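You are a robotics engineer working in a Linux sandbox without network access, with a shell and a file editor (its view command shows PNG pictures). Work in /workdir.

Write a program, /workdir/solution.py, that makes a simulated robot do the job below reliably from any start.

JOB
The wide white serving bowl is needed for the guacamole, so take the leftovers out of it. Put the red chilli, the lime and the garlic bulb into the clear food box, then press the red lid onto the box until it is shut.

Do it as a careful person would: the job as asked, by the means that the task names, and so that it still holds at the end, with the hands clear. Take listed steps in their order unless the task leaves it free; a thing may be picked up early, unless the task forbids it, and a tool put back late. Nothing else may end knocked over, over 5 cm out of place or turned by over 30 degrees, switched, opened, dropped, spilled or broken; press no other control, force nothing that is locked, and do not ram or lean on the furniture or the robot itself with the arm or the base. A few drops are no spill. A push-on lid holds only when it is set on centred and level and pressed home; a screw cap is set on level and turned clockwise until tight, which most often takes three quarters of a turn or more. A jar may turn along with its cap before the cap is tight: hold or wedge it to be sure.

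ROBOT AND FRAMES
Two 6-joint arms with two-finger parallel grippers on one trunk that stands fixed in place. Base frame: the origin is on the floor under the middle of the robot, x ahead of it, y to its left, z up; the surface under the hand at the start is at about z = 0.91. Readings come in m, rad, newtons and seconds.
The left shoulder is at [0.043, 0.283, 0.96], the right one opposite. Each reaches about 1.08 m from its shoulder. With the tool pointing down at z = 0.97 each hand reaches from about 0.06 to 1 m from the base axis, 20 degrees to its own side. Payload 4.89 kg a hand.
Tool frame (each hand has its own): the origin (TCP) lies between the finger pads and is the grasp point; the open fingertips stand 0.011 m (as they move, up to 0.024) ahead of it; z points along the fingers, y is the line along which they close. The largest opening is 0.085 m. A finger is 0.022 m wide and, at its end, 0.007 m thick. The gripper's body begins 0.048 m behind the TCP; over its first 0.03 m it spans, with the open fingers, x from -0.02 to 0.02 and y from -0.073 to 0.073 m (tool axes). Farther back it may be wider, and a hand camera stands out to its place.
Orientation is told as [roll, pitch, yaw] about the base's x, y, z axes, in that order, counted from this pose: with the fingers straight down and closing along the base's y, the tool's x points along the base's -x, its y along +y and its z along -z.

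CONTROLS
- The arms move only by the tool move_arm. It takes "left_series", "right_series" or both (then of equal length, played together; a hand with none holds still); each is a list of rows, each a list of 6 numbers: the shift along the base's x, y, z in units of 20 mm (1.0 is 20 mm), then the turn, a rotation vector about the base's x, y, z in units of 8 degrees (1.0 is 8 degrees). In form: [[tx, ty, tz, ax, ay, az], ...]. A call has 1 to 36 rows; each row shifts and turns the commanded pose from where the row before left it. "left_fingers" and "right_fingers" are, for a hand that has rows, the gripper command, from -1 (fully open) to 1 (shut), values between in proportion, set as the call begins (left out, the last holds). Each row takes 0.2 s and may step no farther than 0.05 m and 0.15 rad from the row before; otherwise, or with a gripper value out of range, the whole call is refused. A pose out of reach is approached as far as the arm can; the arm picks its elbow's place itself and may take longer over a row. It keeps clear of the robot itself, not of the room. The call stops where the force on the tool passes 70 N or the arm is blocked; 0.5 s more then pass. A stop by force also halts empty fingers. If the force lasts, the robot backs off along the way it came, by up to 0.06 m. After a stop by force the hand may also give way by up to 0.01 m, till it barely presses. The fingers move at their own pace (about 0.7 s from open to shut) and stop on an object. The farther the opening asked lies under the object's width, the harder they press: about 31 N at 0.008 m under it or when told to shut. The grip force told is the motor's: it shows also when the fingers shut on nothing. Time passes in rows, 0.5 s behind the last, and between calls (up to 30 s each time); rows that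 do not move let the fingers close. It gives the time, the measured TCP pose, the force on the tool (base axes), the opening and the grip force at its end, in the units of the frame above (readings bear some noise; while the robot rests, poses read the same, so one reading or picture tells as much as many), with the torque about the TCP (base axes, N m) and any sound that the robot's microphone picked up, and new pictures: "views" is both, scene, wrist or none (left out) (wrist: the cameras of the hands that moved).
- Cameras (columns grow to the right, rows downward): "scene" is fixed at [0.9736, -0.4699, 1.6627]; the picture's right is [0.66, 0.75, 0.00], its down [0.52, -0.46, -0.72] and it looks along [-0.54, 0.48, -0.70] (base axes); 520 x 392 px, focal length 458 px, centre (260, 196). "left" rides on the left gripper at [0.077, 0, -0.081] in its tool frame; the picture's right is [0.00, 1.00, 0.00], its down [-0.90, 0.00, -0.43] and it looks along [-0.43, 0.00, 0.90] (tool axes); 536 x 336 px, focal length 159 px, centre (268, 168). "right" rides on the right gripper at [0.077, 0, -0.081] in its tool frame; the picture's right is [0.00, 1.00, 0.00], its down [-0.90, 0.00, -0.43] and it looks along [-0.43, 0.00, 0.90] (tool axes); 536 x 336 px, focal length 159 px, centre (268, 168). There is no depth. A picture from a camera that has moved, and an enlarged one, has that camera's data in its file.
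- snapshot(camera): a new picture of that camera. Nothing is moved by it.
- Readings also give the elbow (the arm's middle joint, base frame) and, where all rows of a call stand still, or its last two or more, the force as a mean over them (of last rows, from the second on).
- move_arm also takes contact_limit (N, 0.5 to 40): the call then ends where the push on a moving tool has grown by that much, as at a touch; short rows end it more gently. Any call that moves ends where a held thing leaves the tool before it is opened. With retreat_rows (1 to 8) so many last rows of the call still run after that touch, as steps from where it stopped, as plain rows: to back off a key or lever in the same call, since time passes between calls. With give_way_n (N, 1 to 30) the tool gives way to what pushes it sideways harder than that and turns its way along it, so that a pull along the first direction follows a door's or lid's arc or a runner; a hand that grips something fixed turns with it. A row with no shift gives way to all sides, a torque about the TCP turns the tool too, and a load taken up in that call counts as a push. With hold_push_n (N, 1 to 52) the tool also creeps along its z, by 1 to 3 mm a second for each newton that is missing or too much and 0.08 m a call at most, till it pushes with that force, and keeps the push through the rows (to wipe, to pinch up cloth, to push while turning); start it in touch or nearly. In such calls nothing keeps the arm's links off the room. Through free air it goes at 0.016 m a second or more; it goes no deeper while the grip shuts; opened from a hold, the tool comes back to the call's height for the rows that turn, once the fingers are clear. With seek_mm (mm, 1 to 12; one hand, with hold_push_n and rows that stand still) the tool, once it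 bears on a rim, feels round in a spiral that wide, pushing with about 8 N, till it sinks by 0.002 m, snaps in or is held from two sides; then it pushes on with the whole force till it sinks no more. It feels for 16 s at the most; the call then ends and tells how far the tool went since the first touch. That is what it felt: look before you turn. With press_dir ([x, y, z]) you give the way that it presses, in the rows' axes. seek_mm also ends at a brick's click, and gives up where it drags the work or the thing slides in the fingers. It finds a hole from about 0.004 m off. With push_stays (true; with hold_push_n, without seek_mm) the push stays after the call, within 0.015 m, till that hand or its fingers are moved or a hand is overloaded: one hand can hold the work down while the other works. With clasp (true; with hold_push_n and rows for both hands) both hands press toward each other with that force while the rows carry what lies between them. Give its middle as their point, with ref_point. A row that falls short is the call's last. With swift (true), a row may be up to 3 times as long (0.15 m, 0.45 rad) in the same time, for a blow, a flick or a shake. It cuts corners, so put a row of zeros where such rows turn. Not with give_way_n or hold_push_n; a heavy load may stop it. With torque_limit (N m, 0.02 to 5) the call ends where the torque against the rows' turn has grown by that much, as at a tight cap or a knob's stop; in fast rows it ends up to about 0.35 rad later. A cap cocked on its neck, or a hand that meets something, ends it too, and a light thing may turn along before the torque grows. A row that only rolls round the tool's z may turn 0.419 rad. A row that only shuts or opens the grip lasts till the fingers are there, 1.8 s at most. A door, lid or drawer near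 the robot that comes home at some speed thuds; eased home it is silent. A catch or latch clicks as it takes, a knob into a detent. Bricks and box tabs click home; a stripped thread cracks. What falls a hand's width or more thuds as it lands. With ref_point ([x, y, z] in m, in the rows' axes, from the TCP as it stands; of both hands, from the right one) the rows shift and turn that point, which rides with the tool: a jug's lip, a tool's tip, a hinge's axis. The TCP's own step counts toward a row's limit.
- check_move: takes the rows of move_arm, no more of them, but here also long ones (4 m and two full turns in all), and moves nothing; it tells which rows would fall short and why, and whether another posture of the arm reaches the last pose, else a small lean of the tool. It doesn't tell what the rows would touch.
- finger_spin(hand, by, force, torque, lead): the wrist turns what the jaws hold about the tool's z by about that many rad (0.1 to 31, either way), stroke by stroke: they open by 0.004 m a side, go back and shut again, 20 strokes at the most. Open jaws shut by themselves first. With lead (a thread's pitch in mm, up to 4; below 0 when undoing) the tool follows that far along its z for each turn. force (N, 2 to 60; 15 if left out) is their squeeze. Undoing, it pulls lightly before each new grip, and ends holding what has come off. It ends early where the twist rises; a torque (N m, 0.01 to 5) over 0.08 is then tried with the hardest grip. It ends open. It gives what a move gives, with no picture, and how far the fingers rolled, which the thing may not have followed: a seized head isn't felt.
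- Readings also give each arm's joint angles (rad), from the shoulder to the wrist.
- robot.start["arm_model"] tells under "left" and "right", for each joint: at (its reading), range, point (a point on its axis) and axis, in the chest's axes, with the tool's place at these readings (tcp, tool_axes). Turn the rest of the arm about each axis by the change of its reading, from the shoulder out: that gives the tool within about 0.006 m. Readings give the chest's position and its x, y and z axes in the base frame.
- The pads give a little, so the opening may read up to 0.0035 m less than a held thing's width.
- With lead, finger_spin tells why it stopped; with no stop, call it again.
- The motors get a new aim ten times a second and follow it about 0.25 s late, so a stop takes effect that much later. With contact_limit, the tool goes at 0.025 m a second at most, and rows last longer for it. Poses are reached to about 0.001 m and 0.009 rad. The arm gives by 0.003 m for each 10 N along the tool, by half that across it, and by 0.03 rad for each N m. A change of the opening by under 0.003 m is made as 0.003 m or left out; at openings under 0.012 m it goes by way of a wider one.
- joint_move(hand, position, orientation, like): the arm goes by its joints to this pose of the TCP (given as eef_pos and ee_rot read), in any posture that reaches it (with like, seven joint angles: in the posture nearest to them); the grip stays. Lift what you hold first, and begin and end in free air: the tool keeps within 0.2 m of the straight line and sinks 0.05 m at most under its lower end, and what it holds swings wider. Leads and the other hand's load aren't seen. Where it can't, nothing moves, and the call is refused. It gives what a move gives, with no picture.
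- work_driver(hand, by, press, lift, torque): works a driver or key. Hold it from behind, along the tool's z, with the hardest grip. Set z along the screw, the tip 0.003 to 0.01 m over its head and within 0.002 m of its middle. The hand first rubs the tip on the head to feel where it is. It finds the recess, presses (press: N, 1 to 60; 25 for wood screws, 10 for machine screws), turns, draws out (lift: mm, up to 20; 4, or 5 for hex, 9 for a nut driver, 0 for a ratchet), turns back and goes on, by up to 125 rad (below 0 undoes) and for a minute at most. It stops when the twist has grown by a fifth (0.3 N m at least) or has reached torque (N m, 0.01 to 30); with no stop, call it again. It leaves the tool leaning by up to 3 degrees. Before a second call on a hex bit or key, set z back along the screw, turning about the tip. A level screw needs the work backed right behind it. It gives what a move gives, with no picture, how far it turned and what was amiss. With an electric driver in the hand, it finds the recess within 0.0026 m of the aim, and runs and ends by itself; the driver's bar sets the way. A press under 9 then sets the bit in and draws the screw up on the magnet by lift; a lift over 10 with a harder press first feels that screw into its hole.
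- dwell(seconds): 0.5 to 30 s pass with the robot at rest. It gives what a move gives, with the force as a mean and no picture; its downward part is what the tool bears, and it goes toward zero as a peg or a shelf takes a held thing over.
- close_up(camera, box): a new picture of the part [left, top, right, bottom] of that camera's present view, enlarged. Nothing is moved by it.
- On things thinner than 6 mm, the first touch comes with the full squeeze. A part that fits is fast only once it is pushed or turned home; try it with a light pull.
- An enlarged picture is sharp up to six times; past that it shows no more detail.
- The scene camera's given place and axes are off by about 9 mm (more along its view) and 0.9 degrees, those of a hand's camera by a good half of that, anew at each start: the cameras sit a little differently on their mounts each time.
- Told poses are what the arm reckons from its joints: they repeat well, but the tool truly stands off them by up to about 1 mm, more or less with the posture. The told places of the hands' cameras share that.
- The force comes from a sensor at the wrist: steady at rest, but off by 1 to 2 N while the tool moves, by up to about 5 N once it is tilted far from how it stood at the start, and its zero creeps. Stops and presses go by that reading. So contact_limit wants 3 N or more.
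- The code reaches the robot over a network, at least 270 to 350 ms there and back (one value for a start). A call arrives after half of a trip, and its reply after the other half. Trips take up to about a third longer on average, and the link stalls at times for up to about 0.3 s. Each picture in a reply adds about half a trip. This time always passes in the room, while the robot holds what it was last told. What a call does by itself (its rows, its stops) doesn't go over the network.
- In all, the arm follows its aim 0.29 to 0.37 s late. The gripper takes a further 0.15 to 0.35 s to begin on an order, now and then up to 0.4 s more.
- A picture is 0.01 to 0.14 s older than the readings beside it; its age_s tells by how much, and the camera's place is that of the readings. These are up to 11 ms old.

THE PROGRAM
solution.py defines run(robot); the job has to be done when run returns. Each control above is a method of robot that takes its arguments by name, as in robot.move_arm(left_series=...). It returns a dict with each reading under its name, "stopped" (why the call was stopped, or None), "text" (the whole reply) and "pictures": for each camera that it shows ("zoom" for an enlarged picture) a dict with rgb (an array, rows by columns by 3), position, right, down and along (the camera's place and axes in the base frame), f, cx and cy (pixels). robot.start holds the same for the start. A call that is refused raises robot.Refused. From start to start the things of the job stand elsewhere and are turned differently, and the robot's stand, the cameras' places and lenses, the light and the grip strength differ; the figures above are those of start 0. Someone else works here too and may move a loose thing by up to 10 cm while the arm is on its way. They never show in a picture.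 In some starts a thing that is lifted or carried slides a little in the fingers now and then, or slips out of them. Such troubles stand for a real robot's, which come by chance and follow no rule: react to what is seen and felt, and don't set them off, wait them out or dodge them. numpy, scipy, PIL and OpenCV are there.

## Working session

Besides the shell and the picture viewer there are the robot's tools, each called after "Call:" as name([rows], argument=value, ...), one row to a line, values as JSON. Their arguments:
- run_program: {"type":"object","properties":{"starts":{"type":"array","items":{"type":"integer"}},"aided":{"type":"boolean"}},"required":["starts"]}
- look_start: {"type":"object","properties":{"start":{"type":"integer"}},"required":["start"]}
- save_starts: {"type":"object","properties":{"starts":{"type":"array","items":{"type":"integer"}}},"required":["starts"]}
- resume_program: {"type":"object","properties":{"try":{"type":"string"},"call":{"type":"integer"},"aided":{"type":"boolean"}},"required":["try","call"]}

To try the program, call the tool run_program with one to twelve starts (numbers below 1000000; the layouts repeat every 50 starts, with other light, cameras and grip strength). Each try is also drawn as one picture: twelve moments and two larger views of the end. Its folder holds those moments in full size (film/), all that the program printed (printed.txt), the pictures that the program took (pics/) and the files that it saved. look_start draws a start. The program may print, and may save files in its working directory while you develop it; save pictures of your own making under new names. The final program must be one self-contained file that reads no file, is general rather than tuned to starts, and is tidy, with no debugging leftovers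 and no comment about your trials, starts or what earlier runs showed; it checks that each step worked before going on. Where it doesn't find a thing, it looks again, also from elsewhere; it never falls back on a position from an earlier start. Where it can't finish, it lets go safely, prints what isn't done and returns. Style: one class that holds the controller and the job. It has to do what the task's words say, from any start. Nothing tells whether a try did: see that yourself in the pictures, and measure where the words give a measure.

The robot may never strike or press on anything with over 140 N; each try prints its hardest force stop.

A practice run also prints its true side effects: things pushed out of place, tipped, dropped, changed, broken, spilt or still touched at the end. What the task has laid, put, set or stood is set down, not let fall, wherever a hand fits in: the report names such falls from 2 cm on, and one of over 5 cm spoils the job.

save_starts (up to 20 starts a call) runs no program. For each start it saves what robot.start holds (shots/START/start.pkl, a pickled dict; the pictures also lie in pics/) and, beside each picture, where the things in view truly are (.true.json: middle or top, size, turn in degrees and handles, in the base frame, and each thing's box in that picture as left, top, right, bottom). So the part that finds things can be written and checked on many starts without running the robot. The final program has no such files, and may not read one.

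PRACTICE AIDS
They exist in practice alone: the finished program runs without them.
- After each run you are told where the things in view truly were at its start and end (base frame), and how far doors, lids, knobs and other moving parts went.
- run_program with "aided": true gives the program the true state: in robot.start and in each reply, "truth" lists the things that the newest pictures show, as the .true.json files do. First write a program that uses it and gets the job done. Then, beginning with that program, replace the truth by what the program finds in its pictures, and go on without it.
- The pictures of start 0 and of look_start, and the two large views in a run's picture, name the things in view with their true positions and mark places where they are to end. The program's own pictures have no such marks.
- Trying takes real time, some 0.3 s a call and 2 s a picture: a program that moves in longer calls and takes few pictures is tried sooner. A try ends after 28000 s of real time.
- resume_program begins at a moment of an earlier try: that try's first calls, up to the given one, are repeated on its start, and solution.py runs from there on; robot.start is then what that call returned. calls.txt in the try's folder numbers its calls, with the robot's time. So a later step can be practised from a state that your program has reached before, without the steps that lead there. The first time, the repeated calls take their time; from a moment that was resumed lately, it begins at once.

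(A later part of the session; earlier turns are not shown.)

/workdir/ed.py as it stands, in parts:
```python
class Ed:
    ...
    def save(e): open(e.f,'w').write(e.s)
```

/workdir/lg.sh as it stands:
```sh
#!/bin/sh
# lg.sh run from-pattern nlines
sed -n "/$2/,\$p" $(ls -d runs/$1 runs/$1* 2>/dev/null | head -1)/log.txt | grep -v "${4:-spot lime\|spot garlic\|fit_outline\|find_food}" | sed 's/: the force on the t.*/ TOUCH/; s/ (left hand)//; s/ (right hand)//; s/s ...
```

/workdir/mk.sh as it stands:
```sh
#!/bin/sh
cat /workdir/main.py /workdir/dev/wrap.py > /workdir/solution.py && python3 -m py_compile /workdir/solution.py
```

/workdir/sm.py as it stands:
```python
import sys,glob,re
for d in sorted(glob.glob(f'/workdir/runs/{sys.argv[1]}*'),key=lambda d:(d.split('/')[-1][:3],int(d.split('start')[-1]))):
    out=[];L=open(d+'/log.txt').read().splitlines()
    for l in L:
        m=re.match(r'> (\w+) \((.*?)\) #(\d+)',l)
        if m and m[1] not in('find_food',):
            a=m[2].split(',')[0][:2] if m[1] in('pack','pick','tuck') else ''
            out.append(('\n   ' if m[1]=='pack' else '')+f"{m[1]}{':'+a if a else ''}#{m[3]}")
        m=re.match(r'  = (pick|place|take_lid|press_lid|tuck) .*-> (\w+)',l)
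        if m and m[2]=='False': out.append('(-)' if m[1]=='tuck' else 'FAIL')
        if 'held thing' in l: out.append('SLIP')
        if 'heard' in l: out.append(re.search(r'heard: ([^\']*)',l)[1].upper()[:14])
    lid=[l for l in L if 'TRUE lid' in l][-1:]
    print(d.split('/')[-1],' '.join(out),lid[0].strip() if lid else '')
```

Call:
run_program(starts=[122,123,124,125,126,127], aided=true)

```text
start 122: the program ran to its end; ended at 545 s after 226 calls; force stops 0; side effects: none; picture: runs/069_start122/film.png
truly, at the start (base frame, m): chilli middle [0.644, 0.204, 0.928], turned -108.0 degrees; food box middle [0.742, -0.067, 0.94], turned 68.0 degrees; lime middle [0.615, 0.227, 0.941], turned -34.0 degrees; garlic bulb middle [0.595, 0.183, 0.948], turned -41.0 degrees; serving bowl middle [0.64, 0.2, 0.96], turned -90.0 degrees; lid middle [0.58, -0.171, 0.918], turned -90.0 degrees
truly, at the end (base frame, m): chilli middle [0.77, -0.072, 0.922], turned -110.0 degrees; food box middle [0.746, -0.067, 0.94], turned 70.0 degrees; lime middle [0.732, -0.083, 0.938], turned -43.0 degrees; potato masher middle [0.66, 0.57, 0.94], turned -90.0 degrees; fork middle [0.74, 0.57, 0.921], turned -90.0 degrees
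sim time 544.8 calls 226

start 123: the program ran to its end; ended at 437 s after 206 calls; force stops 0; side effects: none; picture: runs/069_start123/film.png
truly, at the start (base frame, m): chilli middle [0.694, 0.204, 0.928], turned -108.0 degrees; food box middle [0.529, -0.097, 0.94], turned -169.0 degrees; lime middle [0.665, 0.227, 0.941], turned -34.0 degrees; garlic bulb middle [0.645, 0.183, 0.948], turned -41.0 degrees; serving bowl middle [0.69, 0.2, 0.96], turned -90.0 degrees; lid middle [0.712, -0.21, 0.918], turned -90.0 degrees
truly, at the end (base frame, m): chilli middle [0.531, -0.124, 0.922], turned -165.0 degrees; food box middle [0.527, -0.1, 0.94], turned -168.0 degrees; lime middle [0.499, -0.1, 0.938], turned 109.0 degrees; garlic bulb middle [0.556, -0.088, 0.94], turned -100.0 degrees
sim time 436.8 calls 206

start 124: the program ran to its end; ended at 396 s after 195 calls; force stops 0; side effects: none; picture: runs/069_start124/film.png
truly, at the start (base frame, m): chilli middle [0.644, 0.204, 0.928], turned -108.0 degrees; food box middle [0.43, -0.097, 0.94], turned 6.0 degrees; lime middle [0.615, 0.227, 0.941], turned -34.0 degrees; garlic bulb middle [0.595, 0.183, 0.948], turned -41.0 degrees; lid middle [0.58, -0.324, 0.918], turned -90.0 degrees; serving bowl middle [0.64, 0.2, 0.96], turned -90.0 degrees; black phone middle [0.778, -0.254, 0.914], turned -85.0 degrees
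truly, at the end (base frame, m): chilli middle [0.439, -0.106, 0.921], turned -158.0 degrees; food box middle [0.425, -0.086, 0.94], turned 16.0 degrees; lime middle [0.395, -0.089, 0.938], turned -50.0 degrees; garlic bulb middle [0.453, -0.07, 0.94], turned -158.0 degrees; potato masher middle [0.66, 0.57, 0.94], turned -90.0 degrees; fork middle [0.74, 0.57, 0.921], turned -90.0 degrees
sim time 395.4 calls 195

start 125: the program ran to its end; ended at 423 s after 211 calls; force stops 0; side effects: none; picture: runs/069_start125/film.png
truly, at the start (base frame, m): chilli middle [0.744, 0.204, 0.928], turned -108.0 degrees; food box middle [0.664, -0.063, 0.94], turned 142.0 degrees; lime middle [0.715, 0.227, 0.941], turned -34.0 degrees; garlic bulb middle [0.695, 0.183, 0.948], turned -41.0 degrees; lid middle [0.68, -0.257, 0.918], turned -90.0 degrees; serving bowl middle [0.74, 0.2, 0.96], turned -90.0 degrees
truly, at the end (base frame, m): chilli middle [0.652, -0.074, 0.921], turned 144.0 degrees; food box middle [0.669, -0.057, 0.94], turned 145.0 degrees; lime middle [0.659, -0.044, 0.937], turned 43.0 degrees; garlic bulb middle [0.705, -0.074, 0.94], turned -130.0 degrees; potato masher middle [0.76, 0.57, 0.94], turned -90.0 degrees
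truly, parts that move: fourth worktop cupboard drawer slides from 0 (shut) to 340 (open) mm: 0 at the start, 0 to 0 on the way, 0 at the end; third worktop cupboard drawer slides from 0 (shut) to 340 (open) mm: 0 at the start, 0 to 0 on the way, 0 at the end
sim time 423.0 calls 211

start 126: the program ran to its end; ended at 370 s after 173 calls; force stops 0; side effects: none; picture: runs/069_start126/film.png
truly, at the start (base frame, m): chilli middle [0.694, 0.204, 0.928], turned -108.0 degrees; food box middle [0.661, -0.046, 0.94], turned 65.0 degrees; lime middle [0.665, 0.227, 0.941], turned -34.0 degrees; garlic bulb middle [0.645, 0.183, 0.948], turned -41.0 degrees; lid middle [0.63, -0.305, 0.918], turned -90.0 degrees; serving bowl middle [0.69, 0.2, 0.96], turned -90.0 degrees; black phone middle [0.828, -0.254, 0.914], turned -85.0 degrees
truly, at the end (base frame, m): chilli middle [0.68, -0.05, 0.922], turned -109.0 degrees; food box middle [0.658, -0.043, 0.94], turned 63.0 degrees; lime middle [0.642, -0.061, 0.939], turned -32.0 degrees; garlic bulb middle [0.666, -0.01, 0.942], turned -49.0 degrees; potato masher middle [0.71, 0.57, 0.94], turned -90.0 degrees
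sim time 369.5 calls 173

start 127: the program ran to its end; ended at 414 s after 193 calls; force stops 0; side effects: none; picture: runs/069_start127/film.png
truly, at the start (base frame, m): chilli middle [0.644, 0.204, 0.928], turned -108.0 degrees; food box middle [0.673, -0.005, 0.94], turned 165.0 degrees; lime middle [0.615, 0.227, 0.941], turned -34.0 degrees; garlic bulb middle [0.595, 0.183, 0.948], turned -41.0 degrees; serving bowl middle [0.64, 0.2, 0.96], turned -90.0 degrees; lid middle [0.675, -0.21, 0.918], turned -90.0 degrees
truly, at the end (base frame, m): chilli middle [0.672, 0.019, 0.921], turned -9.0 degrees; food box middle [0.668, -0.005, 0.94], turned 166.0 degrees; lime middle [0.684, -0.011, 0.939], turned 27.0 degrees; garlic bulb middle [0.631, 0.001, 0.943], turned 49.0 degrees; potato masher middle [0.66, 0.57, 0.94], turned -90.0 degrees
sim time 413.7 calls 193
```

```bash
cd /workdir && python3 sm.py 069
```

```text
069_start122 
   pack:ch#9 set_aside#16 pick:ga#16 set_aside#33 pick:li#33 set_aside#50 pick:ga#50 pick:ch#67 place#76 tuck:ch#93 tuck:ch#101 (-) 
   pack:li#101 pick:li#104 FAIL pick:li#111 place#119 tuck:li#142 
   pack:ga#150 pick:ga#153 place#161 take_lid#179 FAIL take_lid#183 lay_lid#189 SLIP take_lid#196 lay_lid#202 nudge_lid#210 press_lid#217 FAIL press_lid#221 SNAP TRUE lid ([0.746, -0.067, 0.969], -110.0, 0)
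069_start123 
   pack:ch#9 set_aside#15 pick:ga#15 pick:ch#31 place#39 tuck:ch#55 tuck:ch#63 (-) 
   pack:li#63 pick:li#66 FAIL pick:li#73 place#81 tuck:li#104 tuck:li#112 
   pack:ga#120 pick:ga#123 place#131 take_lid#149 FAIL take_lid#155 lay_lid#161 SLIP take_lid#166 FAIL take_lid#176 lay_lid#182 nudge_lid#190 press_lid#197 FAIL press_lid#201 SNAP TRUE lid ([0.527, -0.1, 0.969], -168.0, 0)
069_start124 
   pack:ch#9 set_aside#15 pick:ga#15 pick:ch#31 place#39 tuck:ch#55 
   pack:li#63 pick:li#66 FAIL pick:li#73 place#81 tuck:li#104 
   pack:ga#112 pick:ga#115 place#123 take_lid#148 FAIL take_lid#152 lay_lid#158 SLIP take_lid#163 lay_lid#169 nudge_lid#179 press_lid#186 FAIL press_lid#190 SNAP TRUE lid ([0.425, -0.086, 0.969], -164.0, 0)
069_start125 
   pack:ch#9 set_aside#14 pick:ga#14 pick:ch#30 place#38 tuck:ch#54 tuck:ch#62 (-) 
   pack:li#62 pick:li#65 FAIL pick:li#73 place#81 tuck:li#104 
   pack:ga#112 pick:ga#115 place#123 take_lid#141 FAIL take_lid#145 lay_lid#151 SLIP take_lid#156 lay_lid#162 let_go#170 take_lid#181 lay_lid#187 nudge_lid#195 press_lid#202 FAIL press_lid#206 SNAP TRUE lid ([0.669, -0.057, 0.969], -35.0, 0)
069_start126 
   pack:ch#9 set_aside#16 pick:ga#16 pick:ch#31 place#39 tuck:ch#55 tuck:ch#63 (-) 
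   pack:li#63 pick:li#66 FAIL pick:li#74 place#82 tuck:li#104 
   pack:ga#112 pick:ga#115 place#123 take_lid#142 FAIL take_lid#146 lay_lid#152 press_lid#162 FAIL press_lid#168 SNAP TRUE lid ([0.658, -0.043, 0.969], -117.0, 0)
069_start127 
   pack:ch#9 set_aside#15 pick:ga#15 set_aside#31 pick:li#31 pick:ch#46 place#54 tuck:ch#70 tuck:ch#78 (-) 
   pack:li#78 pick:li#81 FAIL pick:li#89 place#97 tuck:li#120 
   pack:ga#128 pick:ga#131 place#139 take_lid#157 FAIL take_lid#161 lay_lid#167 nudge_lid#177 press_lid#184 FAIL press_lid#188 SNAP TRUE lid ([0.668, -0.005, 0.969], -14.0, 0)
```

```bash
cd /workdir && ./mk.sh && python3 -c "import solution" && tail -5 solution.py
```

```text
    try:
        packer.run()
    finally:
        _pickle.dump((packer.tone, packer.mount, _DUMP), open("dump.pkl", "wb"))
        print("sim time", packer.robot.t, "calls", packer.robot.n)
```

Call:
run_program(starts=[128,129,130,131,132,133,134,135,136,137,138,140], aided=true)

```text
start 128: the program ran to its end; ended at 322 s after 142 calls; force stops 0; side effects: none; picture: runs/070_start128/film.png
truly, at the start (base frame, m): chilli middle [0.694, 0.204, 0.928], turned -108.0 degrees; food box middle [0.492, -0.069, 0.94], turned 172.0 degrees; lime middle [0.665, 0.227, 0.941], turned -34.0 degrees; garlic bulb middle [0.645, 0.183, 0.948], turned -41.0 degrees; serving bowl middle [0.69, 0.2, 0.96], turned -90.0 degrees; lid middle [0.63, -0.398, 0.918], turned -90.0 degrees
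truly, at the end (base frame, m): chilli middle [0.489, -0.091, 0.923], turned 178.0 degrees; food box middle [0.489, -0.069, 0.94], turned 173.0 degrees; lime middle [0.444, -0.058, 0.938], turned 67.0 degrees; garlic bulb middle [0.519, -0.068, 0.945], turned 179.0 degrees; potato masher middle [0.71, 0.57, 0.94], turned -90.0 degrees
sim time 322.1 calls 142

start 129: the program ran to its end; ended at 301 s after 134 calls; force stops 0; side effects: none; picture: runs/070_start129/film.png
truly, at the start (base frame, m): chilli middle [0.644, 0.154, 0.928], turned -108.0 degrees; food box middle [0.709, -0.114, 0.94], turned 145.0 degrees; lime middle [0.615, 0.177, 0.941], turned -34.0 degrees; garlic bulb middle [0.595, 0.133, 0.948], turned -41.0 degrees; serving bowl middle [0.64, 0.15, 0.96], turned -90.0 degrees; lid middle [0.507, -0.26, 0.918], turned -90.0 degrees; potato masher middle [0.66, 0.52, 0.94], turned -90.0 degrees
truly, at the end (base frame, m): chilli middle [0.708, -0.138, 0.921], turned 161.0 degrees; food box middle [0.709, -0.114, 0.94], turned 145.0 degrees; lime middle [0.677, -0.095, 0.939], turned -94.0 degrees; garlic bulb middle [0.731, -0.125, 0.944], turned 165.0 degrees; potato masher middle [0.66, 0.52, 0.94], turned -90.0 degrees; fork middle [0.74, 0.52, 0.921], turned -90.0 degrees
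sim time 300.8 calls 134

start 130: the program ran to its end; ended at 353 s after 154 calls; force stops 0; side effects: none; picture: runs/070_start130/film.png
truly, at the start (base frame, m): chilli middle [0.644, 0.204, 0.928], turned -108.0 degrees; food box middle [0.706, -0.027, 0.94], turned -101.0 degrees; lime middle [0.615, 0.227, 0.941], turned -34.0 degrees; garlic bulb middle [0.595, 0.183, 0.948], turned -41.0 degrees; serving bowl middle [0.64, 0.2, 0.96], turned -90.0 degrees; lid middle [0.58, -0.283, 0.918], turned -90.0 degrees
truly, at the end (base frame, m): chilli middle [0.731, -0.032, 0.922], turned -98.0 degrees; food box middle [0.708, -0.029, 0.94], turned -101.0 degrees; lime middle [0.696, -0.057, 0.937], turned -154.0 degrees; garlic bulb middle [0.71, 0.0, 0.942], turned -36.0 degrees; potato masher middle [0.66, 0.57, 0.94], turned -90.0 degrees; fork middle [0.74, 0.57, 0.921], turned -90.0 degrees
sim time 352.9 calls 154

start 131: the program ran to its end; ended at 327 s after 141 calls; force stops 0; side effects: none; picture: runs/070_start131/film.png
truly, at the start (base frame, m): chilli middle [0.744, 0.204, 0.928], turned -108.0 degrees; food box middle [0.709, -0.062, 0.94], turned -40.0 degrees; lime middle [0.715, 0.227, 0.941], turned -34.0 degrees; garlic bulb middle [0.695, 0.183, 0.948], turned -41.0 degrees; lid middle [0.521, -0.21, 0.918], turned -90.0 degrees
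truly, at the end (base frame, m): chilli middle [0.732, -0.052, 0.921], turned 135.0 degrees; food box middle [0.719, -0.065, 0.94], turned -40.0 degrees; lime middle [0.684, -0.045, 0.938], turned -91.0 degrees; garlic bulb middle [0.741, -0.089, 0.947], turned -1.0 degrees; potato masher middle [0.76, 0.57, 0.94], turned -90.0 degrees
truly, parts that move: third worktop cupboard drawer slides from 0 (shut) to 340 (open) mm: 0 at the start, 0 to 0 on the way, 0 at the end; fourth worktop cupboard drawer slides from 0 (shut) to 340 (open) mm: 0 at the start, 0 to 0 on the way, 0 at the end
sim time 327.0 calls 141

start 132: the program ran to its end; ended at 316 s after 135 calls; force stops 0; side effects: none; picture: runs/070_start132/film.png
truly, at the start (base frame, m): chilli middle [0.694, 0.204, 0.928], turned -108.0 degrees; food box middle [0.625, -0.175, 0.94], turned 147.0 degrees; lime middle [0.665, 0.227, 0.941], turned -34.0 degrees; garlic bulb middle [0.645, 0.183, 0.948], turned -41.0 degrees; lid middle [0.63, -0.383, 0.918], turned -90.0 degrees; serving bowl middle [0.69, 0.2, 0.96], turned -90.0 degrees
truly, at the end (base frame, m): chilli middle [0.602, -0.193, 0.922], turned 143.0 degrees; food box middle [0.619, -0.174, 0.94], turned 147.0 degrees; lime middle [0.6, -0.154, 0.937], turned 79.0 degrees; garlic bulb middle [0.639, -0.186, 0.94], turned -119.0 degrees; potato masher middle [0.71, 0.57, 0.94], turned -90.0 degrees
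truly, parts that move: third worktop cupboard drawer slides from 0 (shut) to 340 (open) mm: 0 at the start, 0 to 0 on the way, 0 at the end; fourth worktop cupboard drawer slides from 0 (shut) to 340 (open) mm: 0 at the start, 0 to 0 on the way, 0 at the end
sim time 316.2 calls 135

start 133: the program ran to its end; ended at 322 s after 135 calls; force stops 0; side effects: none; picture: runs/070_start133/film.png
truly, at the start (base frame, m): chilli middle [0.694, 0.204, 0.928], turned -108.0 degrees; food box middle [0.645, -0.028, 0.94], turned 7.0 degrees; lime middle [0.665, 0.227, 0.941], turned -34.0 degrees; garlic bulb middle [0.645, 0.183, 0.948], turned -41.0 degrees; lid middle [0.494, -0.21, 0.918], turned -90.0 degrees
truly, at the end (base frame, m): chilli middle [0.638, -0.007, 0.921], turned 13.0 degrees; food box middle [0.645, -0.028, 0.94], turned 7.0 degrees; lime middle [0.683, -0.028, 0.938], turned -95.0 degrees; garlic bulb middle [0.63, -0.036, 0.94], turned 65.0 degrees; potato masher middle [0.71, 0.57, 0.94], turned -90.0 degrees
truly, parts that move: third worktop cupboard drawer slides from 0 (shut) to 340 (open) mm: 0 at the start, 0 to 0 on the way, 0 at the end; fourth worktop cupboard drawer slides from 0 (shut) to 340 (open) mm: 0 at the start, 0 to 0 on the way, 0 at the end
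sim time 322.0 calls 135

start 134: the program ran to its end; ended at 291 s after 135 calls; force stops 0; side effects: none; picture: runs/070_start134/film.png
truly, at the start (base frame, m): chilli middle [0.644, 0.254, 0.928], turned -108.0 degrees; food box middle [0.479, -0.146, 0.94], turned 70.0 degrees; lime middle [0.615, 0.277, 0.941], turned -34.0 degrees; garlic bulb middle [0.595, 0.233, 0.948], turned -41.0 degrees; lid middle [0.627, -0.16, 0.918], turned -90.0 degrees; serving bowl middle [0.64, 0.25, 0.96], turned -90.0 degrees; black phone middle [0.778, -0.204, 0.914], turned -85.0 degrees
truly, at the end (base frame, m): chilli middle [0.502, -0.146, 0.921], turned -102.0 degrees; food box middle [0.479, -0.145, 0.94], turned 71.0 degrees; lime middle [0.464, -0.173, 0.937], turned -28.0 degrees; garlic bulb middle [0.481, -0.119, 0.94], turned -57.0 degrees; potato masher middle [0.66, 0.62, 0.94], turned -90.0 degrees; fork middle [0.74, 0.62, 0.921], turned -90.0 degrees
sim time 291.1 calls 135

start 135: the program ran to its end; ended at 316 s after 135 calls; force stops 0; side effects: none; picture: runs/070_start135/film.png
truly, at the start (base frame, m): chilli middle [0.744, 0.254, 0.928], turned -108.0 degrees; food box middle [0.659, -0.156, 0.94], turned -3.0 degrees; lime middle [0.715, 0.277, 0.941], turned -34.0 degrees; garlic bulb middle [0.695, 0.233, 0.948], turned -41.0 degrees; lid middle [0.509, -0.16, 0.918], turned -90.0 degrees; serving bowl middle [0.74, 0.25, 0.96], turned -90.0 degrees
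truly, at the end (base frame, m): chilli middle [0.651, -0.178, 0.923], turned -180.0 degrees; food box middle [0.652, -0.155, 0.94], turned -1.0 degrees; lime middle [0.628, -0.148, 0.937], turned 87.0 degrees; garlic bulb middle [0.679, -0.148, 0.94], turned -100.0 degrees; potato masher middle [0.76, 0.62, 0.94], turned -90.0 degrees
truly, parts that move: third worktop cupboard drawer slides from 0 (shut) to 340 (open) mm: 0 at the start, 0 to 0 on the way, 0 at the end; fourth worktop cupboard drawer slides from 0 (shut) to 340 (open) mm: 0 at the start, 0 to 0 on the way, 0 at the end
sim time 315.9 calls 135

start 136: the program ran to its end; ended at 383 s after 154 calls; force stops 0; side effects: none; picture: runs/070_start136/film.png
truly, at the start (base frame, m): chilli middle [0.694, 0.204, 0.928], turned -108.0 degrees; food box middle [0.722, -0.152, 0.94], turned 96.0 degrees; lime middle [0.665, 0.227, 0.941], turned -34.0 degrees; garlic bulb middle [0.645, 0.183, 0.948], turned -41.0 degrees; lid middle [0.63, -0.373, 0.918], turned -90.0 degrees; serving bowl middle [0.69, 0.2, 0.96], turned -90.0 degrees
truly, at the end (base frame, m): chilli middle [0.746, -0.145, 0.921], turned -77.0 degrees; food box middle [0.722, -0.152, 0.94], turned 96.0 degrees; lime middle [0.72, -0.185, 0.937], turned -3.0 degrees; garlic bulb middle [0.713, -0.135, 0.94], turned -1.0 degrees; potato masher middle [0.71, 0.57, 0.94], turned -90.0 degrees
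sim time 382.5 calls 154

start 137: the program ran to its end; ended at 308 s after 135 calls; force stops 0; side effects: none; picture: runs/070_start137/film.png
truly, at the start (base frame, m): chilli middle [0.694, 0.154, 0.928], turned -108.0 degrees; food box middle [0.509, -0.086, 0.94], turned 20.0 degrees; lime middle [0.665, 0.177, 0.941], turned -34.0 degrees; garlic bulb middle [0.645, 0.133, 0.948], turned -41.0 degrees; lid middle [0.71, -0.26, 0.918], turned -90.0 degrees
truly, at the end (base frame, m): chilli middle [0.52, -0.108, 0.922], turned -155.0 degrees; food box middle [0.508, -0.088, 0.94], turned 20.0 degrees; lime middle [0.47, -0.096, 0.94], turned 102.0 degrees; garlic bulb middle [0.528, -0.081, 0.943], turned 22.0 degrees; potato masher middle [0.71, 0.52, 0.94], turned -90.0 degrees
sim time 308.2 calls 135

start 138: the program ran to its end; ended at 342 s after 142 calls; force stops 0; side effects: none; picture: runs/070_start138/film.png
truly, at the start (base frame, m): chilli middle [0.694, 0.254, 0.928], turned -108.0 degrees; food box middle [0.468, -0.132, 0.94], turned 97.0 degrees; lime middle [0.665, 0.277, 0.941], turned -34.0 degrees; garlic bulb middle [0.645, 0.233, 0.948], turned -41.0 degrees; serving bowl middle [0.69, 0.25, 0.96], turned -90.0 degrees; lid middle [0.63, -0.216, 0.918], turned -90.0 degrees
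truly, at the end (base frame, m): chilli middle [0.489, -0.124, 0.922], turned -71.0 degrees; food box middle [0.468, -0.132, 0.94], turned 97.0 degrees; lime middle [0.467, -0.167, 0.937], turned 178.0 degrees; garlic bulb middle [0.458, -0.116, 0.94], turned 1.0 degrees; potato masher middle [0.71, 0.62, 0.94], turned -90.0 degrees
sim time 342.0 calls 142

start 140: the program ran to its end; ended at 399 s after 179 calls; force stops 0; side effects: none; picture: runs/070_start140/film.png
truly, at the start (base frame, m): chilli middle [0.694, 0.204, 0.928], turned -108.0 degrees; food box middle [0.468, 0.134, 0.94], turned 85.0 degrees; lime middle [0.665, 0.227, 0.941], turned -34.0 degrees; garlic bulb middle [0.645, 0.183, 0.948], turned -41.0 degrees; lid middle [0.512, -0.21, 0.918], turned -90.0 degrees; serving bowl middle [0.69, 0.2, 0.96], turned -90.0 degrees; potato masher middle [0.71, 0.57, 0.94], turned -90.0 degrees
truly, at the end (base frame, m): food box middle [0.468, 0.126, 0.94], turned 85.0 degrees
truly, parts that move: third worktop cupboard drawer slides from 0 (shut) to 340 (open) mm: 0 at the start, 0 to 0 on the way, 0 at the end
sim time 398.3 calls 179
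```

```bash
cd /workdir && python3 sm.py 070
```

```text
070_start128 
   pack:ch#9 set_aside#12 pick:ga#12 pick:ch#28 place#36 tuck:ch#49 tuck:ch#57 (-) 
   pack:li#57 pick:li#60 place#68 tuck:li#81 tuck:li#89 (-) 
   pack:ga#89 pick:ga#92 place#100 take_lid#116 lay_lid#122 nudge_lid#130 press_lid#137 SNAP TRUE lid ([0.489, -0.069, 0.969], -7.0, 0)
070_start129 
   pack:ch#9 set_aside#13 pick:ga#13 pick:ch#28 place#36 tuck:ch#49 (-) 
   pack:li#49 pick:li#52 place#60 tuck:li#73 tuck:li#81 (-) 
   pack:ga#81 pick:ga#84 place#92 take_lid#115 lay_lid#121 press_lid#129 SNAP TRUE lid ([0.709, -0.114, 0.969], -36.0, 0)
070_start130 
   pack:ch#9 set_aside#12 pick:ga#12 pick:ch#28 place#36 tuck:ch#49 tuck:ch#57 tuck:ch#65 (-) 
   pack:li#65 pick:li#68 place#76 tuck:li#89 tuck:li#97 (-) 
   pack:ga#97 pick:ga#100 place#108 take_lid#124 lay_lid#130 SLIP take_lid#135 lay_lid#141 press_lid#149 SNAP TRUE lid ([0.708, -0.029, 0.969], -101.0, 0)
070_start131 
   pack:ch#9 set_aside#12 pick:ga#12 pick:ch#28 place#36 tuck:ch#49 
   pack:li#57 pick:li#60 place#68 tuck:li#81 (-) 
   pack:ga#81 pick:ga#84 place#92 take_lid#108 lay_lid#114 nudge_lid#122 nudge_lid#129 press_lid#136 SNAP TRUE lid ([0.719, -0.065, 0.971], -40.0, 0)
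070_start132 
   pack:ch#9 set_aside#12 pick:ga#12 pick:ch#28 place#36 tuck:ch#49 tuck:ch#57 (-) 
   pack:li#57 pick:li#60 place#68 tuck:li#81 
   pack:ga#89 pick:ga#92 place#100 take_lid#116 lay_lid#122 press_lid#130 SNAP TRUE lid ([0.619, -0.174, 0.969], -33.0, 0)
070_start133 
   pack:ch#9 set_aside#12 pick:ga#12 pick:ch#28 place#36 tuck:ch#49 tuck:ch#57 (-) 
   pack:li#57 pick:li#60 place#68 tuck:li#81 tuck:li#89 (-) 
   pack:ga#89 pick:ga#92 place#100 take_lid#116 lay_lid#122 press_lid#130 SNAP TRUE lid ([0.645, -0.028, 0.969], -173.0, 0)
070_start134 
   pack:ch#9 set_aside#12 pick:ga#12 pick:ch#27 place#35 tuck:ch#49 tuck:ch#57 (-) 
   pack:li#57 pick:li#60 place#68 tuck:li#81 tuck:li#89 (-) 
   pack:ga#89 pick:ga#92 place#100 take_lid#116 lay_lid#122 press_lid#130 SNAP TRUE lid ([0.479, -0.145, 0.969], -109.0, 0)
070_start135 
   pack:ch#9 set_aside#12 pick:ga#12 pick:ch#28 place#36 tuck:ch#49 tuck:ch#57 (-) 
   pack:li#57 pick:li#60 place#68 tuck:li#81 
   pack:ga#89 pick:ga#92 place#100 take_lid#116 lay_lid#122 press_lid#130 SNAP TRUE lid ([0.652, -0.155, 0.969], -1.0, 0)
070_start136 
   pack:ch#9 set_aside#12 pick:ga#12 set_aside#28 pick:li#28 pick:ch#43 place#51 tuck:ch#64 tuck:ch#74 (-) 
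   pack:li#74 pick:li#77 place#85 tuck:li#98 tuck:li#108 (-) 
   pack:ga#108 pick:ga#111 place#119 take_lid#135 lay_lid#141 press_lid#149 SNAP TRUE lid ([0.722, -0.152, 0.969], -84.0, 0)
070_start137 
   pack:ch#9 set_aside#13 pick:ga#13 pick:ch#28 place#36 tuck:ch#49 
   pack:li#57 pick:li#60 place#68 tuck:li#81 tuck:li#89 (-) 
   pack:ga#89 pick:ga#92 place#100 take_lid#116 lay_lid#122 press_lid#130 SNAP TRUE lid ([0.508, -0.088, 0.969], -160.0, 0)
070_start138 
   pack:ch#9 set_aside#12 pick:ga#12 pick:ch#27 place#35 tuck:ch#49 tuck:ch#57 (-) 
   pack:li#57 pick:li#60 place#68 tuck:li#81 tuck:li#89 (-) 
   pack:ga#89 pick:ga#92 place#100 take_lid#116 lay_lid#122 nudge_lid#130 press_lid#137 SNAP TRUE lid ([0.468, -0.132, 0.969], -82.0, 0)
070_start140 
   pack:ch#9 set_aside#12 pick:ga#12 pick:ch#28 place#36 tuck:ch#49 tuck:ch#57 (-) 
   pack:li#57 pick:li#60 place#68 tuck:li#81 
   pack:ga#89 pick:ga#92 place#100 take_lid#116 lay_lid#122 SLIP take_lid#127 lay_lid#134 SLIP take_lid#139 FAIL take_lid#151 lay_lid#157 nudge_lid#167 press_lid#174 SNAP TRUE lid ([0.468, 0.126, 0.969], -95.0, 0)
```

```bash
cd /workdir && ./lg.sh 070_start131 "> lay_lid" 90 "fit_outline" | cut -c1-220
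```

```text
> lay_lid (0) #114
TRUE lid ([0.713, -0.084, 0.995], -40.0, 0)
#115 t=274.8 r rows=14 [0.7411, -0.052, 1.0229] [-0.004, 0.0, -0.691] w=0.012/29.2 F=[0.0, -0.1, -0.1]   E=[-0.5, -0.1, -0.9]
THING big avocado half [1.014, -0.053, 0.955] [0.115, 0.073, 0.039] [0.935, 0.974]
grip [0.0001, -0.044, 0.0356] [-179.91   -0.37   -1.25]
= check_pinch  -> True
TRUE lid ([0.712, -0.059, 0.981], -40.0, 1)
#117 t=277.1 r rows=4 [0.74, -0.0264, 1.0079] [-0.015, -0.007, -0.7] w=0.012/28.9 F=[-0.4, -0.4, 0.1]   E=[0.1, -0.1, 0.8]
TRUE lid ([0.712, -0.059, 0.98], -40.0, 1)
#118 t=278.3 r rows=1 [0.7403, -0.0266, 1.0076] [-0.017, -0.005, -0.7] w=0.012/28.6 F=[-0.3, -0.6, 0.0]   E=[0.3, -0.2, -0.3]
TRUE garlic bulb ([0.733, -0.081, 0.95], -10.0, 33)
TRUE lid ([0.712, -0.059, 0.973], -40.0, 3)
#119 t=279.9 r rows=1 [0.7403, -0.0266, 1.0076] [-0.017, -0.007, -0.7] w=0.0207/0.1 F=[-0.5, -0.6, 0.1]   E=[0.0, 0.0, 0.0]
#120 t=281.5 r rows=3 [0.7403, -0.0266, 1.0321] [-0.016, -0.007, -0.7] w=0.0207/0.1 F=[-0.3, -0.5, 0.3]   E=[0.0, 0.0, -0.5]
= lay_lid  -> None
#121 t=283.3 r rows=4 [0.7553, -0.0971, 1.0703] [0.003, 0.0, -0.7] w=0.0207/0.1 F=[-0.3, -0.7, 0.2]   E=[-0.3, -0.0, 0.1]
= rough_lid  -> {position=[0.7106, -0.0576, 0.9655] axes=R(h=-39.6,z=[-0.07, -0.01, 1.0]) error=0.0001}
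= off_seat  -> (0.0015,-0.0030)
> nudge_lid (right) #122
#123 t=286.6 r rows=6 [0.6348, 0.0062, 1.0295] [0.002, 0.0, -0.7] w=0.0099/0.1 F=[-0.1, -0.6, -0.1]   E=[0.4, 0.7, 0.2]
#124 t=289.6 r rows=10 [0.6347, 0.0061, 0.9895] [0.003, 0.0, -0.7] w=0.0099/0.1 F=[-0.4, -0.6, 0.3]   E=[-0.1, -0.1, -0.0]
TRUE chilli ([0.729, -0.05, 0.921], 134.0, 72)
TRUE food box ([0.715, -0.062, 0.94], -40.0, 0)
TRUE lime ([0.681, -0.042, 0.938], -91.0, 24)
TRUE garlic bulb ([0.735, -0.084, 0.95], -10.0, 33)
TRUE lid ([0.716, -0.062, 0.973], -40.0, 2)
#125 t=292.1 r rows=7 [0.6417, -0.0002, 0.9902] [0.003, 0.0, -0.7] w=0.0099/0.0 F=[-1.0, 0.4, 0.2]   E=[-0.3, -0.2, 0.7]
TRUE garlic bulb ([0.736, -0.084, 0.95], -10.0, 33)
#126 t=293.2 r rows=1 [0.6386, 0.0024, 0.99] [0.003, 0.0, -0.7] w=0.0099/0.2 F=[-0.1, -0.3, -0.1]   E=[-0.0, 0.0, -0.2]
#127 t=294.9 r rows=3 [0.6385, 0.0021, 1.0295] [0.003, 0.0, -0.7] w=0.0099/0.0 F=[0.2, -0.1, -0.3]   E=[-0.1, -0.3, -0.5]
= nudge_lid right -> True
#128 t=297.1 r rows=6 [0.7561, -0.0965, 1.0632] [0.003, 0.002, -0.7] w=0.0099/0.1 F=[-0.2, -0.1, 0.1]   E=[0.1, -0.2, -0.2]
= rough_lid  -> {position=[0.7144, -0.0613, 0.9649] axes=R(h=-39.8,z=[-0.05, -0.01, 1.0]) error=0.0001}
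= off_seat  -> (0.0050,-0.0033)
> nudge_lid (right) #129
#130 t=300.1 r rows=6 [0.6377, 0.0021, 1.0295] [0.002, 0.0, -0.7] w=0.0099/0.1 F=[0.0, -0.6, -0.3]   E=[0.0, 0.0, 0.4]
#131 t=303.1 r rows=10 [0.6379, 0.0024, 0.989] [0.003, 0.0, -0.7] w=0.0099/0.0 F=[-0.1, -0.1, 0.3]   E=[0.2, 0.3, -0.5]
TRUE chilli ([0.732, -0.053, 0.921], 134.0, 72)
TRUE food box ([0.719, -0.065, 0.94], -40.0, 0)
TRUE lime ([0.684, -0.045, 0.938], -91.0, 24)
TRUE garlic bulb ([0.739, -0.087, 0.95], -10.0, 33)
TRUE lid ([0.719, -0.065, 0.973], -40.0, 2)
#132 t=305.6 r rows=7 [0.6445, -0.004, 0.9892] [0.003, 0.0, -0.7] w=0.0099/0.5 F=[-0.6, 0.1, -0.4]   E=[-0.7, -0.3, 0.2]
TRUE garlic bulb ([0.739, -0.087, 0.949], -10.0, 33)
#133 t=306.8 r rows=1 [0.6418, -0.0015, 0.9894] [0.003, 0.0, -0.7] w=0.0099/0.1 F=[-0.3, -0.5, 0.0]   E=[0.4, -0.1, 0.2]
#134 t=308.4 r rows=3 [0.6418, -0.0014, 1.0293] [0.003, 0.0, -0.7] w=0.0099/0.0 F=[-0.4, -0.5, -0.3]   E=[0.0, 0.1, -0.1]
= nudge_lid right -> True
#135 t=310.6 r rows=6 [0.7593, -0.0996, 1.0626] [0.003, 0.002, -0.7] w=0.0099/0.0 F=[-0.2, 0.0, 0.1]   E=[-0.0, 0.2, -0.5]
= rough_lid  -> {position=[0.7176, -0.0644, 0.9651] axes=R(h=-40.0,z=[-0.05, -0.01, 1.0]) error=0.0001}
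= off_seat  -> (0.0095,-0.0035)
> press_lid (right) #136
#137 t=313.5 r rows=4 [0.7191, -0.0667, 1.028] [0.003, 0.0, -0.7] w=0.0/22.7 F=[-0.1, -0.4, 0.2]   E=[0.2, -0.5, 0.2]
= rough_lid  -> {position=[0.7165, -0.0726, 0.9853] axes=R(h=-40.5,z=[-0.37, -0.44, 0.82]) error=0.0016}
TRUE chilli ([0.732, -0.052, 0.92], 134.0, 72)
TRUE garlic bulb ([0.739, -0.087, 0.946], -8.0, 36)
TRUE lid ([0.719, -0.065, 0.969], -40.0, 0)
#139 t=320.8 r rows=28 [0.7192, -0.0661, 0.9966] [0.009, -0.003, -0.698] w=0.0/18.5 F=[-0.3, -0.5, 4.5] row 28: the force on thet ['heard: snap'] E=[0.1, 0.6, 23.6]
TRUE chilli ([0.732, -0.052, 0.921], 135.0, 71)
TRUE garlic bulb ([0.741, -0.089, 0.947], -1.0, 39)
TRUE lid ([0.719, -0.065, 0.971], -40.0, 0)
#140 t=322.8 r rows=5 [0.7195, -0.0666, 1.0275] [0.002, 0.002, -0.698] w=0.0/23.3 F=[-0.2, -0.4, -0.2]   E=[-0.0, -0.6, -1.1]
#141 t=327.0 r rows=16 [0.4194, -0.5592, 1.1904] [0.007, -0.002, -0.004] w=0.0/22.9 F=[-0.2, -0.5, 0.4]   E=[-0.6, 0.8, 0.4]
= press_lid right -> True
```

View /workdir/runs/070_start131/film.png

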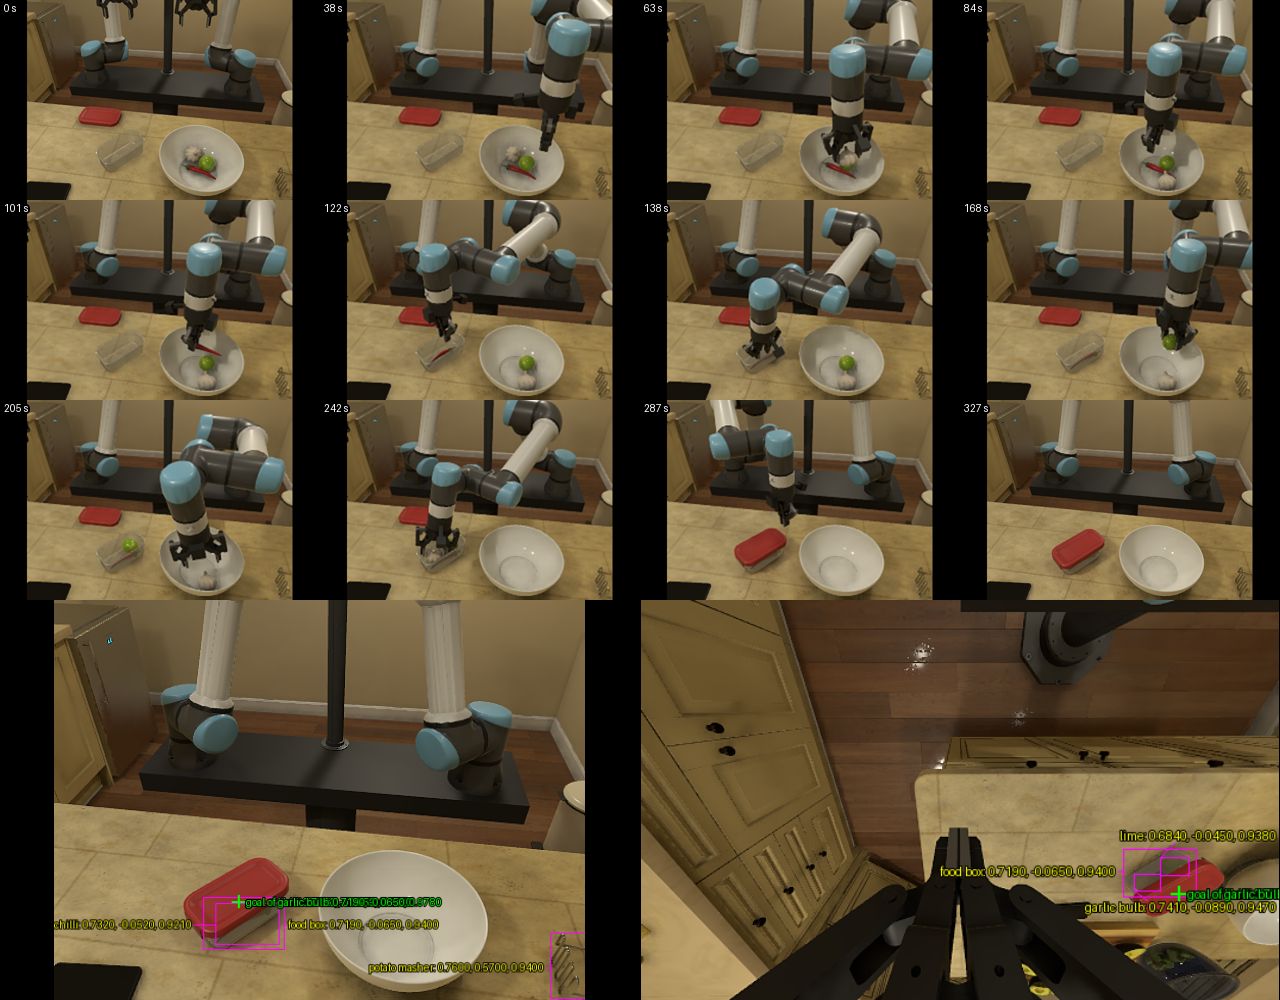

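```bash
cd /workdir && cat > dev/gz.py <<'EOF'
import glob,re,sys
rows=[]
for d in sorted(glob.glob('/workdir/runs/0[4-9]*')):
    try: L=open(d+'/log.txt').read().splitlines()
    except: continue
    if not any('snap' in l for l in L): continue
    k=[i for i,l in enumerate(L) if l.startswith('> take_lid')]
    if not k: continue
    g0=[l for l in L[:k[0]] if 'TRUE garlic' in l][-1:]
    g1=[l for l in L if 'TRUE garlic' in l][-1:]
    lid=[l for l in L if 'TRUE lid' in l][-1:]
    if not(g0 and lid): continue
    f=lambda l: eval(l[0][l[0].index('('):])
    a,b,c=f(g0),f(g1),f(lid)
    rows.append((a[0][2],a[2],b[0][2],b[2],c[0][2],c[2],d.split('/')[-1], 'POP' if any('pop' in l for l in L) else ''))
rows.sort()
print(len(rows))
import collections
print(collections.Counter((r[0]) for r in rows))
print(collections.Counter((r[4]) for r in rows))
for r in rows:
    if r[0]>=0.946 or r[4]!=0.969 or r[-1]: print(r)
EOF
python3 dev/gz.py; ./lg.sh 070_start131 "> pack (garlic" 75 "fit_outline" | cut -c1-260 | sed -n '28,75p'; ls runs/070_start131/pics | tail -22
```

```text
93
Counter({0.94: 33, 0.943: 17, 0.944: 10, 0.942: 9, 0.941: 6, 0.945: 5, 0.946: 2, 0.954: 2, 0.931: 1, 0.934: 1, 0.936: 1, 0.937: 1, 0.938: 1, 0.947: 1, 0.95: 1, 0.951: 1, 0.952: 1})
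Counter({0.969: 91, 0.971: 2})
(0.946, 41, 0.946, 40, 0.969, 0, '060_start18', '')
(0.946, 42, 0.94, 0, 0.969, 0, '069_start124', '')
(0.947, 47, 0.947, 46, 0.969, 0, '061_start26', '')
(0.95, 32, 0.947, 39, 0.971, 0, '070_start131', '')
(0.951, 34, 0.948, 39, 0.969, 0, '056_start10', '')
(0.952, 39, 0.948, 51, 0.969, 0, '056_start13', '')
(0.954, 23, 0.947, 13, 0.969, 0, '056_start21', '')
(0.954, 24, 0.949, 41, 0.971, 0, '056_start0', 'POP')
TRUE garlic bulb ([0.663, -0.079, 1.058], -10.0, 45)
= spot chilli -> {centre=[0.7243, -0.044, 0.9223] axis=[-0.6631, 0.7486, 0.0046] bow=[-0.6324, -0.6321, 0.0] error=0.0003}
= spot lime -> {centre=[0.6795, -0.04, 0.9387] axis=[0.2199, 0.9755, 0.0005] bow=[-0.0, 0.0, 0.0] error=0.0005}
= spot garlic bulb -> {centre=[0.6578, -0.0812, 1.0525] axis=[0.5732, -0.772, -0.2747] bow=[0.0, 0.0, 0.0] error=0.0026}
= plan_release  -> {cost=0.0181 position=[0.7293, -0.0755, 0.962] over=[0.7293, -0.0755, 1.0265] axes=R(h=21.6,z=[0.21, -0.17, -0.96]) opening=0.0670 fall=0.0075}
TRUE garlic bulb ([0.736, -0.076, 1.019], -16.0, 39)
#98 t=235.6 l rows=6 [0.7302, -0.0751, 1.027] [0.243, 0.136, -2.767] w=0.058/18.3 F=[0.0, -0.3, -0.2]   E=[0.2, -0.1, -0.0]
TRUE chilli ([0.726, -0.047, 0.921], 134.0, 61)
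TRUE garlic bulb ([0.735, -0.077, 0.954], -16.0, 39)
#100 t=240.6 l rows=17 [0.7296, -0.0753, 0.9622] [0.243, 0.136, -2.767] w=0.058/18.2 F=[-0.2, -0.2, 0.3]   E=[-0.6, -0.2, -0.3]
TRUE chilli ([0.726, -0.047, 0.921], 134.0, 71)
TRUE food box ([0.712, -0.059, 0.94], -40.0, 0)
TRUE garlic bulb ([0.733, -0.081, 0.95], -10.0, 32)
#101 t=242.2 l rows=1 [0.7296, -0.0752, 0.9622] [0.243, 0.136, -2.767] w=0.0667/0.0 F=[-0.1, 0.2, 0.4]   E=[0.0, 0.1, 0.0]
TRUE chilli ([0.726, -0.047, 0.921], 134.0, 72)
TRUE garlic bulb ([0.732, -0.081, 0.95], -10.0, 32)
#102 t=244.7 l rows=7 [0.7295, -0.0752, 1.0264] [0.243, 0.136, -2.767] w=0.0667/0.1 F=[-0.1, 0.4, -0.3]   E=[-0.1, 0.0, -0.3]
= place  -> True
> find_food (garlic bulb,box) #102
#103 t=246.7 l rows=5 [0.6596, -0.0786, 1.0677] [0.0, 0.002, -2.765] w=0.0667/0.0 F=[0.3, 0.0, -0.3]   E=[0.5, 0.2, 0.8]
= spot chilli -> None
= spot lime -> {centre=[0.6796, -0.0405, 0.9384] axis=[0.2594, 0.9658, 0.0001] bow=[-0.0, 0.0, 0.0] error=0.0004}
= spot garlic bulb -> {centre=[0.7294, -0.0852, 0.9403] axis=[0.5374, 0.8433, 0.0] bow=[-0.0, 0.0, 0.0] error=0.0014}
= find_food garlic bulb -> None
= pack garlic bulb -> None
#106 t=253.1 l rows=21 [0.4206, 0.5617, 1.1903] [0.0, 0.001, 0.0] w=0.0667/0.1 F=[0.1, -0.2, 0.0]   E=[-0.1, 1.2, -0.4]
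#107 t=256.7 r rows=13 [0.5778, -0.2114, 1.0591] [-0.002, 0.0, 0.0] w=0.0851/0.0 F=[-0.2, -0.5, 0.2]   E=[-0.6, -0.2, -0.0]
= off_seat  -> (0.3097,-0.0610)
= plan_pinch  -> {cost=1.6209 hand=right side=-1 grip={position=[0.0, -0.0432, 0.0374] axes=R(h=-0.0,z=[0.0, 0.0, -1.0])} end=0}
> take_lid ({cost=1.6209 hand=right side=-1 grip={position=[0.0, -0.0432, 0.0374] axes=R(h=-0.0,z=[0.0, 0.0, -1.0])} end=0}) #108
#109 t=262.0 r rows=14 [0.5633, -0.2113, 1.0185] [-0.002, -0.005, -1.572] w=0.0239/0.0 F=[-0.4, -0.5, 0.3]   E=[-0.4, 0.0, 1.0]
#111 t=263.7 r rows=1 [0.5646, -0.2114, 0.9923] [-0.002, -0.005, -1.571] w=0.0239/0.1 F=[-0.3, -0.6, 0.5]   E=[-0.1, -0.1, -0.1]
#112 t=266.3 r rows=8 [0.565, -0.2117, 0.9555] [-0.002, -0.005, -1.571] w=0.0239/0.0 F=[-0.5, -0.4, -0.2]   E=[0.4, -0.3, 0.2]
#113 t=269.4 r rows=11 [0.565, -0.2114, 0.9461] [-0.002, -0.005, -1.571] w=0.0239/0.0 F=[-0.3, -0.3, 0.7] row 11: the force on thet  E=[0.0, 0.3, 2.6]
TRUE lid ([0.523, -0.21, 0.918], -90.0, 0)
#114 t=271.0 r rows=1 [0.5649, -0.2114, 0.9465] [0.0, -0.003, -1.571] w=0.012/28.5 F=[-0.7, -0.4, 1.5]   E=[-0.1, 0.0, 0.4]
= take_lid  -> True
> lay_lid (0) #114
TRUE lid ([0.713, -0.084, 0.995], -40.0, 0)
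#115 t=274.8 r rows=14 [0.7411, -0.052, 1.0229] [-0.004, 0.0, -0.691] w=0.012/29.2 F=[0.0, -0.1, -0.1]   E=[-0.5, -0.1, -0.9]
THING big avocado half [1.014, -0.053, 0.955] [0.115, 0.073, 0.039] [0.935, 0.974]
grip [0.0001, -0.044, 0.0356] [-179.91   -0.37   -1.25]
= check_pinch  -> True
TRUE lid ([0.712, -0.059, 0.981], -40.0, 1)
#117 t=277.1 r rows=4 [0.74, -0.0264, 1.0079] [-0.015, -0.007, -0.7] w=0.012/28.9 F=[-0.4, -0.4, 0.1]   E=[0.1, -0.1, 0.8]
TRUE lid ([0.712, -0.059, 0.98], -40.0, 1)
#118 t=278.3 r rows=1 [0.7403, -0.0266, 1.0076] [-0.017, -0.005, -0.7] w=0.012/28.6 F=[-0.3, -0.6, 0.0]   E=[0.3, -0.2, -0.3]
TRUE garlic bulb ([0.733, -0.081, 0.95], -10.0, 33)
122_zoom.json
122_zoom.png
124_zoom.json
124_zoom.png
130_zoom.json
130_zoom.png
131_zoom.json
131_zoom.png
135_zoom.json
135_zoom.png
137_right.json
137_right.png
144_right.json
144_right.png
150_zoom.json
150_zoom.png
158_zoom.json
158_zoom.png
166_zoom.json
166_zoom.png
168_zoom.json
168_zoom.png
```

```bash
cd /workdir && ls runs/070_start131/pics | grep png | tr '\n' ' '; python3 - <<'EOF'
from PIL import Image
import glob
fs=['runs/070_start131/pics/%s_zoom.png'%k for k in ('122','124','130','131')]
ims=[Image.open(f).convert('RGB').resize((804,504)) for f in fs]
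W=Image.new('RGB',(1608,1008))
for i,im in enumerate(ims): W.paste(im,((i%2)*804,(i//2)*504))
W.save('v/a.png')
EOF
grep -n "pop" -B12 -A12 runs/056_start0/log.txt | grep -v fit_outline | cut -c1-200
```

```text
000_left.png 000_right.png 000_scene.png 002_left.png 003_right.png 006_left.png 007_right.png 009_left.png 010_right.png 013_zoom.png 014_zoom.png 018_zoom.png 035_zoom.png 036_zoom.png 039_zoom.png 052_zoom.png 053_zoom.png 054_zoom.png 057_zoom.png 063_zoom.png 064_zoom.png 073_zoom.png 074_zoom.png 077_zoom.png 078_zoom.png 080_zoom.png 091_zoom.png 092_zoom.png 093_zoom.png 096_zoom.png 102_zoom.png 103_zoom.png 105_zoom.png 106_zoom.png 109_zoom.png 120_zoom.png 121_zoom.png 122_zoom.png 124_zoom.png 130_zoom.png 131_zoom.png 135_zoom.png 137_right.png 144_right.png 150_zoom.png 158_zoom.png 166_zoom.png 168_zoom.png 392-  = off_seat  -> (0.0097,0.0021)
393-> press_lid (right) #158
394-      THING striped chopping board [1.047, -0.215, 0.922] [0.5, 0.332, 0.025] [0.91, 0.935]
395-    #159 t=338.4 r rows=4 [0.6447, -0.1056, 1.0286] [-0.001, 0.004, 1.606] w=0.0/24.6 F=[0.5, 0.8, -0.2]  
396-      TRUE chilli ([0.627, -0.115, 0.92], -82.0, 65)
397-      TRUE lime ([0.65, -0.07, 0.937], 173.0, 0)
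398-      TRUE garlic bulb ([0.652, -0.119, 0.948], 152.0, 41)
399-      TRUE lid ([0.645, -0.106, 0.969], -88.0, 0)
400-    #160 t=344.5 r rows=28 [0.6454, -0.1059, 0.9986] [-0.003, 0.004, 1.606] w=0.0/21.2 F=[-0.4, 0.5, 3.5] stopped in row 26 (right hand): the force on thet ['heard: snap']
401-      TRUE chilli ([0.627, -0.115, 0.92], -82.0, 64)
402-      TRUE garlic bulb ([0.652, -0.119, 0.949], 152.0, 41)
403-      TRUE lid ([0.645, -0.106, 0.971], -88.0, 0)
404:    #161 t=346.3 r rows=4 [0.6446, -0.1053, 1.0271] [-0.001, 0.004, 1.606] w=0.0/25.0 F=[0.3, 0.7, -0.6]  ['heard: pop']
405-  = press_lid right -> True
406-    #162 t=350.1 r rows=14 [0.4191, -0.5612, 1.189] [0.002, -0.004, 0.0] w=0.0/24.2 F=[0.7, 1.2, -0.4]  
```

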